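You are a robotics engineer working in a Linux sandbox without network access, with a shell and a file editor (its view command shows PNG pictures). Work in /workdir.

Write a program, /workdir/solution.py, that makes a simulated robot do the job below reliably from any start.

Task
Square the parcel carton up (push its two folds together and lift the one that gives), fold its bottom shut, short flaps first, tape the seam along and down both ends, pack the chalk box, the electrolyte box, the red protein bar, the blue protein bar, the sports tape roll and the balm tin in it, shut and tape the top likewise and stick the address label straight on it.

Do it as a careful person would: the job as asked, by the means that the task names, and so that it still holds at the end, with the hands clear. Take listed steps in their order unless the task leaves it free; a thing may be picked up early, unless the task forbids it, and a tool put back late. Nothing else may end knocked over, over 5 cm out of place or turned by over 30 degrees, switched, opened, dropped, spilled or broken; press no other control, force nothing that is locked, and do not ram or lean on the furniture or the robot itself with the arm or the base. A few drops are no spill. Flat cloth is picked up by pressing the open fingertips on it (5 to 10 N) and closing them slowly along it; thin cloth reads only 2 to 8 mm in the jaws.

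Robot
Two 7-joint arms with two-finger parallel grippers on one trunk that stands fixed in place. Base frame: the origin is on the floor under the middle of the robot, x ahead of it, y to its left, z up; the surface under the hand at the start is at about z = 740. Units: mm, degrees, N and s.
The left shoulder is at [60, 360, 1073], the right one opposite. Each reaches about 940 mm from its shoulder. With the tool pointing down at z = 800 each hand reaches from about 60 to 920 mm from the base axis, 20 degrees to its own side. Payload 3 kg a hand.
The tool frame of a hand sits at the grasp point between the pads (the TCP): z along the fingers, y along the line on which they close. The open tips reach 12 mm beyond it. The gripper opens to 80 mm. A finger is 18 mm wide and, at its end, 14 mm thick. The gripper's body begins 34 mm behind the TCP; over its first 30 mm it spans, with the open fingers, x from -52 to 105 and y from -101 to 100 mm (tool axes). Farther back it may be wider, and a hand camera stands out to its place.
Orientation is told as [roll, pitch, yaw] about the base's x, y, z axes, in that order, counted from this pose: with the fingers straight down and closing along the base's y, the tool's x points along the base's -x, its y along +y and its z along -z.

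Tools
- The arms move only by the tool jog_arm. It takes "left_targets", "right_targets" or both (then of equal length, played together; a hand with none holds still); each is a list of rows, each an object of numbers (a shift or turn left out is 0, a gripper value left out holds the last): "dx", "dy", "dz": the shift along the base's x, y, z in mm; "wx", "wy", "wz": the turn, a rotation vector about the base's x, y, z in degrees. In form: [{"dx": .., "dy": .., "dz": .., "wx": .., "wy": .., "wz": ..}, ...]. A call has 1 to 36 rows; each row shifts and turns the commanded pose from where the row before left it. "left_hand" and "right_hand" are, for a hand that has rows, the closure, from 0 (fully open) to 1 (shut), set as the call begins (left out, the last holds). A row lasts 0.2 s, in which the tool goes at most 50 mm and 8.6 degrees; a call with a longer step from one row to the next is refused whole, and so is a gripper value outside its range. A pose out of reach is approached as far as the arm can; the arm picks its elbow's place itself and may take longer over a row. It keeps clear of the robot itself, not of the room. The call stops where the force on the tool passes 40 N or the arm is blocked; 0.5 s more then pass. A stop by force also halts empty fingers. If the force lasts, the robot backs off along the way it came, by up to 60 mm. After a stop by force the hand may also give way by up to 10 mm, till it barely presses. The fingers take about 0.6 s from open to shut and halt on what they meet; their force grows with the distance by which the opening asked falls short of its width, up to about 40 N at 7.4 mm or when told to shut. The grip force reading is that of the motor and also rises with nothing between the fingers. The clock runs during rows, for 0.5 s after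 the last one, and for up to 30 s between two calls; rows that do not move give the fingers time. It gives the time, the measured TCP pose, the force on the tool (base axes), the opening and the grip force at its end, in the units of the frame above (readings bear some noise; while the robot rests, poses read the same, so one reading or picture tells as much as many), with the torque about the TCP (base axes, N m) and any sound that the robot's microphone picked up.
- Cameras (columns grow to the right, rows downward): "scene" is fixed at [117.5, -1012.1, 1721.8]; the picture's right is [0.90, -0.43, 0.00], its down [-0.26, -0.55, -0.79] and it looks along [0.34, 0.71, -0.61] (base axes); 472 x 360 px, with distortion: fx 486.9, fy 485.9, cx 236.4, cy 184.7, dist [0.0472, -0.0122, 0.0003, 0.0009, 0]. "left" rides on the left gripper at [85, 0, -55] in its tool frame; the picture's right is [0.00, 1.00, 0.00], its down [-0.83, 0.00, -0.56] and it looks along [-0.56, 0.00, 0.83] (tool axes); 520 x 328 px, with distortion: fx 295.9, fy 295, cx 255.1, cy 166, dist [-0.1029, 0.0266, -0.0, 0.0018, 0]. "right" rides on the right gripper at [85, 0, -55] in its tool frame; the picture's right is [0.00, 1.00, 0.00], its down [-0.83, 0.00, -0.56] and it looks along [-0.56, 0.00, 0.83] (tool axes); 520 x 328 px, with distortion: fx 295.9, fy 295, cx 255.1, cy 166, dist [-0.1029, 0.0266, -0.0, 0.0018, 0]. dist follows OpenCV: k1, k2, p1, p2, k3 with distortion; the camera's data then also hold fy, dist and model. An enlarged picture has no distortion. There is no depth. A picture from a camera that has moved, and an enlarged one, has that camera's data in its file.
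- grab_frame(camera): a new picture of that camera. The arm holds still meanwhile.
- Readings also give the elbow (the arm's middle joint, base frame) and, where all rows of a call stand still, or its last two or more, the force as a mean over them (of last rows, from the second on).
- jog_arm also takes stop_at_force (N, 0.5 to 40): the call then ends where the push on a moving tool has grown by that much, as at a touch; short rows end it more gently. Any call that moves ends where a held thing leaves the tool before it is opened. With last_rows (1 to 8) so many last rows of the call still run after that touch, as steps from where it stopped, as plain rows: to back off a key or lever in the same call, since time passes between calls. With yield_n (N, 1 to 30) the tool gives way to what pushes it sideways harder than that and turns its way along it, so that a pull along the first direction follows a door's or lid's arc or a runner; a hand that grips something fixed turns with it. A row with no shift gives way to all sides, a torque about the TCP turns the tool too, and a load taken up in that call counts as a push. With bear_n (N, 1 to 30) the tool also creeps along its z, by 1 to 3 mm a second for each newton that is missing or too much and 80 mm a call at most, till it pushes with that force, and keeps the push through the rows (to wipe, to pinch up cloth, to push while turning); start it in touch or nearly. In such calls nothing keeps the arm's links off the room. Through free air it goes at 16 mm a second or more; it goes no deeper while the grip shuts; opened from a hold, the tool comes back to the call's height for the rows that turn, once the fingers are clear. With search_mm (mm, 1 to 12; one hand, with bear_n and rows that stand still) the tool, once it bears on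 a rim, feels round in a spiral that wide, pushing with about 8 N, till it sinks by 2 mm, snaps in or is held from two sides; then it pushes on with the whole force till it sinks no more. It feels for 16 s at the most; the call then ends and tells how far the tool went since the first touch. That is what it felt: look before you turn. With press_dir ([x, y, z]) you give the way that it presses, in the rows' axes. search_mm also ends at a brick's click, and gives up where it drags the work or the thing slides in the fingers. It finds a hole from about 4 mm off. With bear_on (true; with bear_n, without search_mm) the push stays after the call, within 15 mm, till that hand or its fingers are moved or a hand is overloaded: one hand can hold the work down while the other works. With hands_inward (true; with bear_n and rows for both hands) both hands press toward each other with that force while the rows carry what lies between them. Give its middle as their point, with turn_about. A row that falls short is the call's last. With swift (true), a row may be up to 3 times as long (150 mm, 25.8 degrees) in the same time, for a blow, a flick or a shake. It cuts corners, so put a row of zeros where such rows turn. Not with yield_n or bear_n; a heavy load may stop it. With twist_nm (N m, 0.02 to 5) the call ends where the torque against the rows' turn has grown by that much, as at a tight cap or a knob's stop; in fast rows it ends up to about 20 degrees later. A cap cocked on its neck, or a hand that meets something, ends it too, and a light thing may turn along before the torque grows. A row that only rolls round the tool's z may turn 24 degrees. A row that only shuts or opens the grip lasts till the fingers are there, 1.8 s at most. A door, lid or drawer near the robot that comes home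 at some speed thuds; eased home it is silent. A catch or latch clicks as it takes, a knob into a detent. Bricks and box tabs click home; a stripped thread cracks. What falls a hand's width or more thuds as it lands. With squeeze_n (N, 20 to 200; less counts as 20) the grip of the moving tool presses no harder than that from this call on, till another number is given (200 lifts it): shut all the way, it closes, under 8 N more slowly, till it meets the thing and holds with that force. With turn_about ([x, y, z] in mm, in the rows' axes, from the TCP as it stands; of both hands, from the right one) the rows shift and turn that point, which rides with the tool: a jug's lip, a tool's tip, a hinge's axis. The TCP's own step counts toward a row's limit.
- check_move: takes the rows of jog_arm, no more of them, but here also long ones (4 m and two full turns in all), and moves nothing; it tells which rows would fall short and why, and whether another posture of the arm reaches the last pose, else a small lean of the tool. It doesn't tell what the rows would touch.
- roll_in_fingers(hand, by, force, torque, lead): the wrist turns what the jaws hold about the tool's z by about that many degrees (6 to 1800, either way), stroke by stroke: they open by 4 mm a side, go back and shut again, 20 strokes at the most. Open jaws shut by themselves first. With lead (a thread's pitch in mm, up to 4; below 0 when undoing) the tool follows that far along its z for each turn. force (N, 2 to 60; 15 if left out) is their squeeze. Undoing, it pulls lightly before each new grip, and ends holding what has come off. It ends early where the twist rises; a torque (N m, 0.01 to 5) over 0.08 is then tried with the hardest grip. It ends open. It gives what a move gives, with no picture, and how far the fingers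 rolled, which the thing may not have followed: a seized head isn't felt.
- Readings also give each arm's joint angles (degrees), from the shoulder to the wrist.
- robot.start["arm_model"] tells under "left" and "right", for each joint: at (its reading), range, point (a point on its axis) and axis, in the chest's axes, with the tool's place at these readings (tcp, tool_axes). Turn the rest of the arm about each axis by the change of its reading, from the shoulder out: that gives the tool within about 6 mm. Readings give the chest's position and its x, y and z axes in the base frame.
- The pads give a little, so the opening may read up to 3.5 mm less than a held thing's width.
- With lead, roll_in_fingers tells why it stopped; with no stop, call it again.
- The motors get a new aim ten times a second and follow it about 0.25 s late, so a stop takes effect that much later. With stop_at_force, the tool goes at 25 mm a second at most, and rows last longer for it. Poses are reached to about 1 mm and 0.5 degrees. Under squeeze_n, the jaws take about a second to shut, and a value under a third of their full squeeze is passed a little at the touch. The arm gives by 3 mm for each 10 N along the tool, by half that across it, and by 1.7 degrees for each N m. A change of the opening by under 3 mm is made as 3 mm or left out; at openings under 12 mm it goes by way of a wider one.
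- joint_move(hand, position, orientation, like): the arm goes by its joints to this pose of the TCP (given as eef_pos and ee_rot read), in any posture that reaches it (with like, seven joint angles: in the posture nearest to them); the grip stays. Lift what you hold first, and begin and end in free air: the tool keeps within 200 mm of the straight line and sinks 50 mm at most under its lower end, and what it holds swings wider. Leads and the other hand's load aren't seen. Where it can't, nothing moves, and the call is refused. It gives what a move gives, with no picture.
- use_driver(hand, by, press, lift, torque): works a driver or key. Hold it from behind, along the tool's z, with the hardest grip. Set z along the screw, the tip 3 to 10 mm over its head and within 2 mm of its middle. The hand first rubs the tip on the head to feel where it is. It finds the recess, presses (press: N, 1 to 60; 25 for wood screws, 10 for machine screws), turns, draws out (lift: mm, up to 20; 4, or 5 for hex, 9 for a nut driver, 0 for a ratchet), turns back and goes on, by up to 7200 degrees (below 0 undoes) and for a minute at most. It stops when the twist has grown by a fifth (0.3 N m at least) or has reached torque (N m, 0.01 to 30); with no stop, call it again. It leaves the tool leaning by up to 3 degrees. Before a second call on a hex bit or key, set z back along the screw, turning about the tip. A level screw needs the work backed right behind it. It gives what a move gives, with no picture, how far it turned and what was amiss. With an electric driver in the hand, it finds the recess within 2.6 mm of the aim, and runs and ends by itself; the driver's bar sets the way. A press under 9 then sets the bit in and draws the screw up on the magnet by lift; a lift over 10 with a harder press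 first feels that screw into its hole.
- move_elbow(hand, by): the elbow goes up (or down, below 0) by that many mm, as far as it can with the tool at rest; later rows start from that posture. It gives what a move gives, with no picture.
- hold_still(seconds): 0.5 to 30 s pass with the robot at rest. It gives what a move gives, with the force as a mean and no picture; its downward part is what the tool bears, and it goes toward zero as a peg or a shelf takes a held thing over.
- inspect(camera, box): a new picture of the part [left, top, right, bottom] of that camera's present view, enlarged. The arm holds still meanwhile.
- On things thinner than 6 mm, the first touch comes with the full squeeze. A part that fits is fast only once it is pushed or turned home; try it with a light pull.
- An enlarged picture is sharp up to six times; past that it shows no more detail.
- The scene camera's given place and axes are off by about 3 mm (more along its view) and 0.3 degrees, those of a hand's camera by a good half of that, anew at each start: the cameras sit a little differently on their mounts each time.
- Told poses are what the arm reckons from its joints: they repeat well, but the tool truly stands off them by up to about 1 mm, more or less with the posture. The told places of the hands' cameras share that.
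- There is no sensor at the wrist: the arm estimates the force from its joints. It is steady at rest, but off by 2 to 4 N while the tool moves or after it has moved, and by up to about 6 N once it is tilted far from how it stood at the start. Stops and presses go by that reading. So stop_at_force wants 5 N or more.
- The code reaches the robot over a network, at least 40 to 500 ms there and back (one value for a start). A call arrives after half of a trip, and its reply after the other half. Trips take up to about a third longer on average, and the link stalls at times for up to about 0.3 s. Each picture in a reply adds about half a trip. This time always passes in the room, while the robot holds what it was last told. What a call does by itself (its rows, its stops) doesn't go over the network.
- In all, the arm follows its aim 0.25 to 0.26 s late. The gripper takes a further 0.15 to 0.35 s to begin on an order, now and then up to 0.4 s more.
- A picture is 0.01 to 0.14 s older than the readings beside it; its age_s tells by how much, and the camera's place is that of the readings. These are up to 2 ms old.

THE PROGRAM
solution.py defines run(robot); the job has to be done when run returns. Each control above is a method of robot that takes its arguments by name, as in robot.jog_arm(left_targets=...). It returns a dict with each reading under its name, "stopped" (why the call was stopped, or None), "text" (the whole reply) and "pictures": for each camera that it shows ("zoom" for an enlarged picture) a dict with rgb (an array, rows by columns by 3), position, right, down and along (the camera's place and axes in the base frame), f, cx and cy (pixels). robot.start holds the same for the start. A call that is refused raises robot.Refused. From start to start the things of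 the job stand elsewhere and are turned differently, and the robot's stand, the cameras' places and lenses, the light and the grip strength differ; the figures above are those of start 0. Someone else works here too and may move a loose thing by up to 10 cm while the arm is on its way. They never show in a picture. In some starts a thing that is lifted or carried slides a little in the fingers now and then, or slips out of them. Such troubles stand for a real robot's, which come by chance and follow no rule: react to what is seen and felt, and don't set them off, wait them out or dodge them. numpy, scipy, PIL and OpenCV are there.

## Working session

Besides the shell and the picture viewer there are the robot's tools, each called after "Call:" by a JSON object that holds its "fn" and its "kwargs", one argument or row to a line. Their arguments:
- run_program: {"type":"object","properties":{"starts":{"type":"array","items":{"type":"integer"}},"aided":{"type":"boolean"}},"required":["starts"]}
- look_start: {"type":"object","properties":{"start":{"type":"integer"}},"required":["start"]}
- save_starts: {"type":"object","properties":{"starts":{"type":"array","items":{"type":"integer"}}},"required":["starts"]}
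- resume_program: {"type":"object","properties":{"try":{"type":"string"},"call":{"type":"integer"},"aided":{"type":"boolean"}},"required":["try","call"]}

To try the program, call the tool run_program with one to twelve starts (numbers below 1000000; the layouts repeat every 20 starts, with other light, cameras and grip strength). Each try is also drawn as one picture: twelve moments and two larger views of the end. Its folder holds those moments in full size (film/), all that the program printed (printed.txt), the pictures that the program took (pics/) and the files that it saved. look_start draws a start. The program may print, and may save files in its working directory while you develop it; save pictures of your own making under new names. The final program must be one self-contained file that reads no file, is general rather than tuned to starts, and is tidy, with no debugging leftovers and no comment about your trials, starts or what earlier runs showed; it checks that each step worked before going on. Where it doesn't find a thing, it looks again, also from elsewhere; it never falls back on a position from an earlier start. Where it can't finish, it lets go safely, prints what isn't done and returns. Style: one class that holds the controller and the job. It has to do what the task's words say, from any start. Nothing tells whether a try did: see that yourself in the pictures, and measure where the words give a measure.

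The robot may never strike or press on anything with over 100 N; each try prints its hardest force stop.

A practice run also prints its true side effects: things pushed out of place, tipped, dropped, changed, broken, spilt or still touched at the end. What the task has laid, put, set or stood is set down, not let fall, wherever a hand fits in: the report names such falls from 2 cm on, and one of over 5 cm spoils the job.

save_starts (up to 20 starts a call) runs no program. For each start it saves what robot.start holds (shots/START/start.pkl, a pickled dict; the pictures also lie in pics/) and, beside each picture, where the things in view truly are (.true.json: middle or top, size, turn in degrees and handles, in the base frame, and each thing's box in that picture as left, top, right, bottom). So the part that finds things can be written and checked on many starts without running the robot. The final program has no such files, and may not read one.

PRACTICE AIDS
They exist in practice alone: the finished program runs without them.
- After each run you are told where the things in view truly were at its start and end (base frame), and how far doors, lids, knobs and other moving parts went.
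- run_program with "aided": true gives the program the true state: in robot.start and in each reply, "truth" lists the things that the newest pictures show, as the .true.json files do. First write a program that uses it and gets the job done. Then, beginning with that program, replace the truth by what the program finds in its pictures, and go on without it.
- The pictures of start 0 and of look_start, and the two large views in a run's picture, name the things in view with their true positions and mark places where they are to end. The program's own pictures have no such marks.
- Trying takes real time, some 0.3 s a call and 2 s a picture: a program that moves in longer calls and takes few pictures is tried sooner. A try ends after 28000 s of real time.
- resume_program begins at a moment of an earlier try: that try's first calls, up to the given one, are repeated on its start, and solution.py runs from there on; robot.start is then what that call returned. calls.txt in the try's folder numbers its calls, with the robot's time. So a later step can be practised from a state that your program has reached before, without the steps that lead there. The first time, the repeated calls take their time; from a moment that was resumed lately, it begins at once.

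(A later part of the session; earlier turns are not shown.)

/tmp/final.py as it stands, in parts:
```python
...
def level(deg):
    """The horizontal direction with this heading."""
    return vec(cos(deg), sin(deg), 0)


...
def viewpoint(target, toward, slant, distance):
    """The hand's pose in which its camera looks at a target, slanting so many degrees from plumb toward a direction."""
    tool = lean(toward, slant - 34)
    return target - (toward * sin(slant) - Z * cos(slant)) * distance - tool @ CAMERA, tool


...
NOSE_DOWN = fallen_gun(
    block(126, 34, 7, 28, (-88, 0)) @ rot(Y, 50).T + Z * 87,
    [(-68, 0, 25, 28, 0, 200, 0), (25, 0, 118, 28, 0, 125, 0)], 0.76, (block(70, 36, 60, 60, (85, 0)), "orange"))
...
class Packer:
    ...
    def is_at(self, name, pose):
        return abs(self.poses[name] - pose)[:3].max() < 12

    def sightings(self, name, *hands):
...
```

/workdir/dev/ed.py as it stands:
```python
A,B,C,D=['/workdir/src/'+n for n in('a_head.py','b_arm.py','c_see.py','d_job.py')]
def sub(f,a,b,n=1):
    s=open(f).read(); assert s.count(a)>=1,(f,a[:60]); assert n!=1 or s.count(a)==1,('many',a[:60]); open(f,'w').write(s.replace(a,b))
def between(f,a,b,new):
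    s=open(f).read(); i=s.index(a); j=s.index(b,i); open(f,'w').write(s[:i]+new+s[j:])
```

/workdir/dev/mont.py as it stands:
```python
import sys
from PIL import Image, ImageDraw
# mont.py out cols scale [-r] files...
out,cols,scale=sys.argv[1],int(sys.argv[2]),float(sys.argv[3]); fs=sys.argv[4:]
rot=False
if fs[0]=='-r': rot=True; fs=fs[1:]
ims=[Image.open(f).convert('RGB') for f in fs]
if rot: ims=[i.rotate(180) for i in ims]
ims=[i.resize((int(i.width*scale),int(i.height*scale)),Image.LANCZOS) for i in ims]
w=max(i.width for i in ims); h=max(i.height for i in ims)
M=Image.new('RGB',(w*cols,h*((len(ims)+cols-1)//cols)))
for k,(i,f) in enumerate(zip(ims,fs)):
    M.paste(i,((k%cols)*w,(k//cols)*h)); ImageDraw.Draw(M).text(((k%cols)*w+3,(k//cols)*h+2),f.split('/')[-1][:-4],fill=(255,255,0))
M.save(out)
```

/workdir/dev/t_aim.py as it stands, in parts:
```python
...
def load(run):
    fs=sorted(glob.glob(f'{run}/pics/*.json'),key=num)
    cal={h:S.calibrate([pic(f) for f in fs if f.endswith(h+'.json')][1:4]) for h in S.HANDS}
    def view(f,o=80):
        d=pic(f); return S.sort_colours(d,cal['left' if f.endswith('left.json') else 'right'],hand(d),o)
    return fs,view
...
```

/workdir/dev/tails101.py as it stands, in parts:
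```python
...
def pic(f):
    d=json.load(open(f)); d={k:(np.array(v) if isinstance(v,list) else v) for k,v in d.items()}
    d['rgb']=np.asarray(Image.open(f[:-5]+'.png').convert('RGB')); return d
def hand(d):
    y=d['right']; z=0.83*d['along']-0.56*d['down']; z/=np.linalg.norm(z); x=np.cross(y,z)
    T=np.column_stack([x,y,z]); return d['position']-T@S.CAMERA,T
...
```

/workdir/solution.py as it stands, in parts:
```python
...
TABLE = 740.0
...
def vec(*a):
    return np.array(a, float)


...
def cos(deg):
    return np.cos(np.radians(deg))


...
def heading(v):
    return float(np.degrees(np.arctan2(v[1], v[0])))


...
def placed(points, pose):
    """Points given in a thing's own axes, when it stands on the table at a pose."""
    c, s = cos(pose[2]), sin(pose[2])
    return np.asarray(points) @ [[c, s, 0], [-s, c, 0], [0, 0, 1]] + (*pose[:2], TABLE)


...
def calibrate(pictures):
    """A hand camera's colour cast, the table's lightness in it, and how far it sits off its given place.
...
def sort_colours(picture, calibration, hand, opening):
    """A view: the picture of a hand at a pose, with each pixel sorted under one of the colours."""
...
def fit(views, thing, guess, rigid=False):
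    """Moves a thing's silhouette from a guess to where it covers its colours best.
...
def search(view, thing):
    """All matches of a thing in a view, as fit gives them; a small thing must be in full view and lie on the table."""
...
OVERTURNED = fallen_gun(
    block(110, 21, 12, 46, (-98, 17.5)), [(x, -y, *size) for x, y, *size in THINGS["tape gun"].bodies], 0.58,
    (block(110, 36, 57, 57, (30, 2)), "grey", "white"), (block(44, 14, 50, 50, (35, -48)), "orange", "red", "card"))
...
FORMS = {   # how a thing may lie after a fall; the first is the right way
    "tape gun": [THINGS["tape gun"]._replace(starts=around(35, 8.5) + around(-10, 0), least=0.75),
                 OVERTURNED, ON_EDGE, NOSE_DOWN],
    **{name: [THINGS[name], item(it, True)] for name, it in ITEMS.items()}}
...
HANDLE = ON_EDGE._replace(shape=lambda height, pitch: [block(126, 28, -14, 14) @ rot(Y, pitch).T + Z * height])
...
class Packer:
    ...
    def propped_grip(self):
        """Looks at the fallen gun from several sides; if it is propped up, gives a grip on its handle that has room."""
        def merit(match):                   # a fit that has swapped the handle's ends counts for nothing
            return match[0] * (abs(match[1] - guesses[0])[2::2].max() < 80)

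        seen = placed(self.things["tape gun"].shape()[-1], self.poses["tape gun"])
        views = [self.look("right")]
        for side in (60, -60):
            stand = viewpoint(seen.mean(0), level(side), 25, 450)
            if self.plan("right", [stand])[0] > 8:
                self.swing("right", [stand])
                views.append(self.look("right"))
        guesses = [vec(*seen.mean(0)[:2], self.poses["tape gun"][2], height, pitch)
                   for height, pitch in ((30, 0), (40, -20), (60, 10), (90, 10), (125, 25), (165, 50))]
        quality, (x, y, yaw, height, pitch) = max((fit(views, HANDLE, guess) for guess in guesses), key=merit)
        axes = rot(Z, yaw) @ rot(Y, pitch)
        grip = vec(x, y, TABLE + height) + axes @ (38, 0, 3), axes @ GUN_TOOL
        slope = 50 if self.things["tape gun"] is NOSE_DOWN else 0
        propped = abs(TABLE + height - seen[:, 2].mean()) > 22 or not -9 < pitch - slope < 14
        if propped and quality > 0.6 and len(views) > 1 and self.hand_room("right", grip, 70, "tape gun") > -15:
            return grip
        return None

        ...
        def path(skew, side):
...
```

View /workdir/chk/m.png

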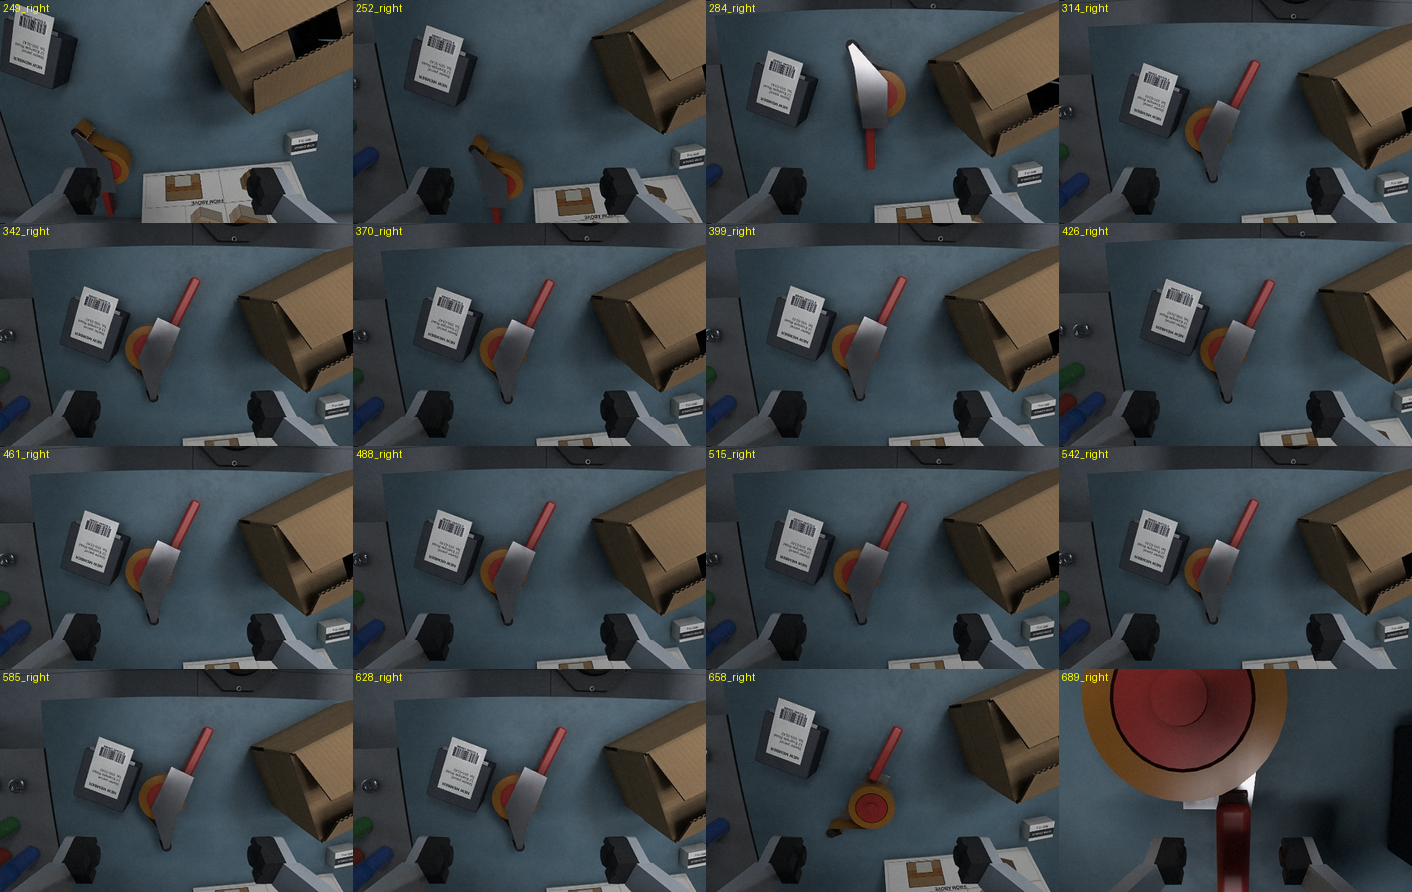

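```bash
cd /workdir && cat dev/t_279.py | cut -c1-220 | head -24; cat dev/tails101.py | cut -c1-200 | head -14; sed -n '/^def fallen_gun/,/^$/p;/^def fit(/,/^def [g-z]/p' solution.py | head -60
```

```text
import sys,os; sys.argv=['x','125']
exec(open('dev/tails101.py').read().split('tiles=[]')[0])
fs=sorted(glob.glob('runs/125_start279/pics/*_right.json'),key=lambda f:int(os.path.basename(f).split('_')[0]))
cal=S.calibrate([pic(f) for f in fs[1:4]])
def view(n,o=80):
    d=pic(f'runs/125_start279/pics/{n}_right.json'); return S.sort_colours(d,cal,hand(d),o),d
if __name__=='__main__':
  for seq in ((214,217,221,224,227,230,234,237),(333,338,341,344,347,350)):
    pose=None
    for n in seq:
        v,d=view(n)
        if pose is None:
            ms=[(q,p,k) for k,f in enumerate(S.FORMS['tape gun']) for q,p in S.search(v,f)]
            print(n,[(round(q,2),p.round(),k) for q,p,k in ms if q>.5])
            ms=[m for m in ms if m[0]>=S.FORMS['tape gun'][m[2]].least]
            if ms: q,pose,k=max(ms,key=lambda m:m[0]); form=S.FORMS['tape gun'][k]
        else:
            q,p=S.fit([v],form,pose,True); print(n,round(q,2),p.round(),hand(d)[0].round(),[(round(q,2),p.round()) for q,p in S.search(v,form)] if q<form.least else ''); pose=p
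import json,glob,numpy as np,os,sys,cv2
sys.path.insert(0,'/workdir')
import solution as S
from PIL import Image, ImageDraw
RUN=sys.argv[1]; starts=[int(a) for a in sys.argv[2:]]
def pic(f):
    d=json.load(open(f)); d={k:(np.array(v) if isinstance(v,list) else v) for k,v in d.items()}
    d['rgb']=np.asarray(Image.open(f[:-5]+'.png').convert('RGB')); return d
def hand(d):
    y=d['right']; z=0.83*d['along']-0.56*d['down']; z/=np.linalg.norm(z); x=np.cross(y,z)
    T=np.column_stack([x,y,z]); return d['position']-T@S.CAMERA,T
tiles=[]
for s in starts:
    fs=sorted(glob.glob(f'runs/{RUN}_start{s}/pics/*.json'),key=lambda f:int(os.path.basename(f).split('_')[0]))
def fit(views, thing, guess, rigid=False):
    """Moves a thing's silhouette from a guess to where it covers its colours best.

    Gives the quality of the match, up to 1, and the pose; what follows the yaw in it are the shape's arguments,
    which a rigid fit leaves as they are.
    """
    values = np.array([thing.weights[c] for c in COLOURS], np.float32)
    evidence = [cv2.GaussianBlur(values[view.colour], (0, 0), 1) for view in views]

    def cost(free):
        pose = np.r_[free, guess[len(free):]]
        parts = thing.shape(*pose[3:])
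        found = [silhouette(view, parts, pose) for view in views]
        return abs(pose - guess).sum() - sum((e[w] * cover).sum() for e, (w, cover) in zip(evidence, found)) / 255

    free = vec(*guess[:3 if rigid else None])
    for size in (12, -6, 3, -1.5):
        simplex = free + size * np.vstack([0 * free, np.eye(len(free))])
        free = minimize(cost, free, method="Nelder-Mead",
                        options=dict(initial_simplex=simplex, xatol=abs(size) / 12, fatol=np.inf)).x
    pose = np.r_[free, guess[len(free):]]
    right = wrong = 0
    for view, e in zip(views, evidence):
        window, cover = silhouette(view, thing.shape(*pose[3:]), pose)
        inside = cover > 127
        ring = (cv2.dilate(cover, np.ones((15, 15))) > 127) & (cv2.dilate(cover, np.ones((3, 3))) < 128)
        right += e[window][inside].clip(0).sum()
        wrong += -e[window][inside].clip(None, 0).sum() + e[window][ring].clip(0).sum()
    return right / (right + wrong + 40), pose


def search(view, thing):
def fallen_gun(handle, bodies, least, *marks):
    x, y, height = handle.mean(0)
    return Thing(lambda: [handle], weights(-1, red=1), (["red"], height, 1000, 9000), around(x, y), bodies, 0.01, least,
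                 marks)
```

```bash
cd /workdir && cat > dev/t_295.py <<'E'
import sys,os; sys.argv=['x','130']
exec(open('dev/tails101.py').read().split('tiles=[]')[0])
from solution import *
P='runs/130_start295/pics'
fs=sorted(glob.glob(P+'/*_right.json'),key=lambda f:int(os.path.basename(f).split('_')[0]))
cal=S.calibrate([pic(f) for f in fs[1:4]])
def view(n,o=80):
    d=pic(f'{P}/{n}_right.json'); return S.sort_colours(d,cal,hand(d),o),d
def first(n):
    v=view(n)[0]; ms=[(q,p,k) for k,f in enumerate(FORMS['tape gun']) for q,p in search(v,f) if q>=f.least]
    return max(ms,key=lambda m:m[0])
if __name__=='__main__':
    for ns in ((284,285,288,291),(314,315,318,321),(399,400,403,406),(542,543,546,549),(628,629,633,636)):
        q,pose,k=first(ns[0]); seen=placed(FORMS['tape gun'][k].shape()[-1],pose); views=[view(n)[0] for n in ns[1:]]
        G=[vec(*seen.mean(0)[:2],pose[2],h,p) for h,p in ((30,0),(40,-20),(60,10),(90,10),(125,25),(165,50))]
        F=[fit(views,HANDLE,g) for g in G]; b=max(F,key=lambda m:m[0]*(abs(m[1]-G[0])[2::2].max()<80))
        print(ns[0],'form',k,round(q,2),pose.round(),'handle',round(b[0],2),b[1].round(),'flat3',round(fit(views,FORMS['tape gun'][k],pose)[0],2))
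    for seq in ((542,553,556,560,562,565,568,570,573),(628,640,644)):
        pose=first(seq[0])[1]
        for n in seq[1:]:
            v,d=view(n,60); q,p=fit([v],OVERTURNED,pose,True); print(n,round(q,2),p.round(),hand(d)[0].round()); 
            if q>=OVERTURNED.least: pose=p
E
python3 dev/t_295.py; p=runs/130_start295/pics; python3 dev/mont.py chk/m.png 4 0.6 $(for n in 318 321 553 556; do echo $p/${n}_right.png; done)
```

```text
284 form 1 0.87 [ 616. -303.  180.] handle 0.75 [ 717. -320.  180.   23.  -18.] flat3 0.91
314 form 1 0.96 [ 608. -372.  -26.] handle 0.79 [ 532. -310.  -28.   14.  -10.] flat3 0.87
399 form 1 0.96 [ 593. -371.  334.] handle 0.79 [ 517. -313.  333.   15.   -7.] flat3 0.9
542 form 1 0.96 [ 592. -372.  -26.] handle 0.79 [ 516. -316.  -27.   15.   -6.] flat3 0.9
628 form 1 0.94 [ 593. -372.  -25.] handle 0.78 [ 516. -315.  -27.   15.   -8.] flat3 0.9
553 0.96 [ 603. -378.  -26.] [ 486. -296.  900.]
556 0.83 [ 590. -371.  -26.] [ 489. -303.  815.]
560 0.96 [ 603. -378.  -26.] [ 485. -295.  900.]
562 0.96 [ 604. -379.  -26.] [ 489. -303.  900.]
565 0.84 [ 590. -371.  -26.] [ 491. -304.  815.]
568 0.96 [ 604. -378.  -26.] [ 485. -294.  900.]
570 0.96 [ 603. -379.  -26.] [ 490. -303.  900.]
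573 0.83 [ 589. -372.  -26.] [ 490. -303.  815.]
640 0.98 [ 595. -374.  -26.] [ 485. -297.  899.]
644 0.83 [ 589. -372.  -26.] [ 482. -299.  815.]
```

View /workdir/chk/m.png

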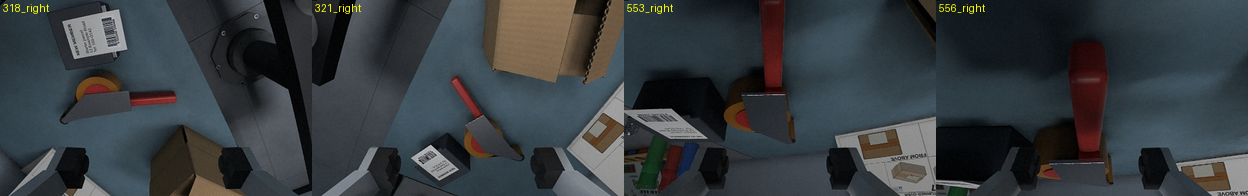

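```bash
cd /workdir; cat > dev/t_prop.py <<'E'
import sys,os; A=sys.argv[1:]; sys.argv=['x','130']
exec(open('dev/tails101.py').read().split('tiles=[]')[0])
from solution import *
for r in A:
    fs=sorted(glob.glob(f'runs/{r}/pics/*_right.json'),key=lambda f:int(os.path.basename(f).split('_')[0]))
    cal=S.calibrate([pic(f) for f in fs[1:4]]); D=[json.load(open(f)) for f in fs]
    def view(i): d=pic(fs[i]); return S.sort_colours(d,cal,hand(d),80)
    side=lambda d: abs(abs(heading(np.array(d['along'])))-60)<3 and abs(d['along'][2]+cos(25))<.02
    out=[]
    for i in range(4,len(D)-3):
        if np.allclose(D[i]['position'],D[i+1]['position'],atol=1) and side(D[i+2]):
            v=view(i); ms=[(q+.06*(k==0),p,k) for k,f in enumerate(FORMS['tape gun']) for q,p in search(v,f) if q>=f.least]
            if not ms: continue
            q,pose,k=max(ms,key=lambda m:m[0]); f=FORMS['tape gun'][k]; seen=placed(f.shape()[-1],pose)
            views=[view(j) for j in (i+1,i+2,i+3) if j<i+3 or side(D[j])]
            G=[vec(*seen.mean(0)[:2],pose[2],h,p) for h,p in ((30,0),(40,-20),(60,10),(90,10),(125,25),(165,50))]
            b=max([fit(views,HANDLE,g) for g in G],key=lambda m:m[0]*(abs(m[1]-G[0])[2::2].max()<80)); h,p=b[1][3:]
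            P=abs(TABLE+h-seen[:,2].mean())>22 or not -9<p-50*(k==3)<14
            if P or k: out.append("%sf%d h%d p%d %d/%d"%("P" if P else "-",k,h,p,100*b[0],100*fit(views,f,pose)[0]))
    print(r,'; '.join(out))
E
export OMP_NUM_THREADS=1; python3 dev/t_prop.py 127_start{259,263,264,268,279,280} > /tmp/a.txt & python3 dev/t_prop.py 128_start{264,268,279,265,274} 130_start295 > /tmp/b.txt; wait; cat /tmp/a.txt /tmp/b.txt
```

```text
127_start259 Pf0 h126 p27 87/58; Pf0 h122 p25 89/58; Pf0 h3 p6 87/98; Pf0 h128 p27 88/57; Pf0 h94 p21 82/67
127_start263 -f1 h30 p0 78/84; Pf3 h136 p31 95/79; Pf2 h34 p-22 94/81
127_start264 Pf2 h117 p30 82/48; Pf2 h36 p-11 93/87
127_start268 Pf2 h41 p-20 97/79
127_start279 Pf2 h87 p4 96/58; Pf2 h34 p-15 92/81; Pf0 h110 p19 88/52; Pf3 h137 p30 95/77
127_start280 Pf0 h126 p23 89/62; -f1 h18 p-3 82/91; Pf0 h149 p40 84/55; Pf0 h143 p30 85/49; Pf2 h35 p-22 97/82; Pf2 h31 p-23 98/85
128_start264 Pf2 h39 p-26 97/81; Pf0 h102 p21 81/75; Pf2 h145 p40 84/57; Pf0 h98 p22 78/75; -f3 h162 p52 95/94; -f1 h15 p4 77/90
128_start268 -f1 h24 p4 80/92
128_start279 Pf2 h40 p-23 96/85; Pf0 h105 p24 76/78
128_start265 Pf0 h93 p17 79/69; Pf2 h121 p30 78/34; Pf0 h96 p17 79/69
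128_start274 Pf0 h102 p24 76/67; Pf0 h89 p19 84/68; Pf0 h41 p-16 84/75; -f3 h156 p45 91/85; Pf3 h138 p29 96/73; Pf0 h103 p21 80/73
130_start295 Pf1 h22 p-18 74/91; Pf1 h13 p-9 79/86; Pf1 h14 p-9 78/90; Pf1 h11 p-9 78/82; -f1 h14 p-6 78/90; Pf1 h14 p-9 77/90; Pf1 h14 p-9 78/90; Pf1 h12 p-9 77/83; Pf1 h10 p-9 79/84; -f1 h14 p-6 78/90; -f1 h14 p-7 77/90; -f1 h14 p-8 77/90
```

```bash
cd /workdir && python3 - <<'E'
import sys; sys.path.insert(0,'dev')
from ed import *
sub(D,'''        seen = placed(self.things["tape gun"].shape()[-1], self.poses["tape gun"])
''','''        form, pose = self.things["tape gun"], self.poses["tape gun"]
        handle = placed(form.shape()[-1], pose).mean(0)
''')
sub(D,"viewpoint(seen.mean(0), level(side), 25, 450)","viewpoint(handle, level(side), 25, 450)")
sub(D,'vec(*seen.mean(0)[:2], self.poses["tape gun"][2], height, pitch)','vec(*handle[:2], pose[2], height, pitch)')
sub(D,'''        slope = 50 if self.things["tape gun"] is NOSE_DOWN else 0
        propped = abs(TABLE + height - seen[:, 2].mean()) > 22 or not -9 < pitch - slope < 14
''','''        tilted = not -9 < pitch - 50 * (form is NOSE_DOWN) < 14 and quality > fit(views, form, pose)[0]
        propped = tilted or TABLE + height > handle[2] + 22
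''')
sub(D,'''        return abs(self.poses[name] - pose)[:3].max() < 12
''','''        doubt = 24 if self.things[name] is OVERTURNED else 12       # its plate hides where that gun's handle begins
        return abs(self.poses[name] - pose)[:3].max() < doubt
''')
E
python3 dev/final.py && awk 'length>120{print FILENAME": "FNR}' solution.py; diff keep/final_24a.py solution.py | grep '^>'; python3 dev/fuzz.py 1 2 2>&1 | tail -2 | cut -c1-120; python3 dev/final.py; cp solution.py keep/final_24b.py; rm -rf keep/src_24b; cp -r src keep/src_24b
```

```text
2023 lines
>         doubt = 24 if self.things[name] is OVERTURNED else 12       # its plate hides where that gun's handle begins
>         return abs(self.poses[name] - pose)[:3].max() < doubt
>         form, pose = self.things["tape gun"], self.poses["tape gun"]
>         handle = placed(form.shape()[-1], pose).mean(0)
>             stand = viewpoint(handle, level(side), 25, 450)
>         guesses = [vec(*handle[:2], pose[2], height, pitch)
>         tilted = not -9 < pitch - 50 * (form is NOSE_DOWN) < 14 and quality > fit(views, form, pose)[0]
>         propped = tilted or TABLE + height > handle[2] + 22
1 troubles 10 unclear 1 The parcel is packed, taped and labelled. |  cpu18
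2 troubles 7 unclear 2 The parcel is packed, taped and labelled. |  cpu15
2023 lines
```

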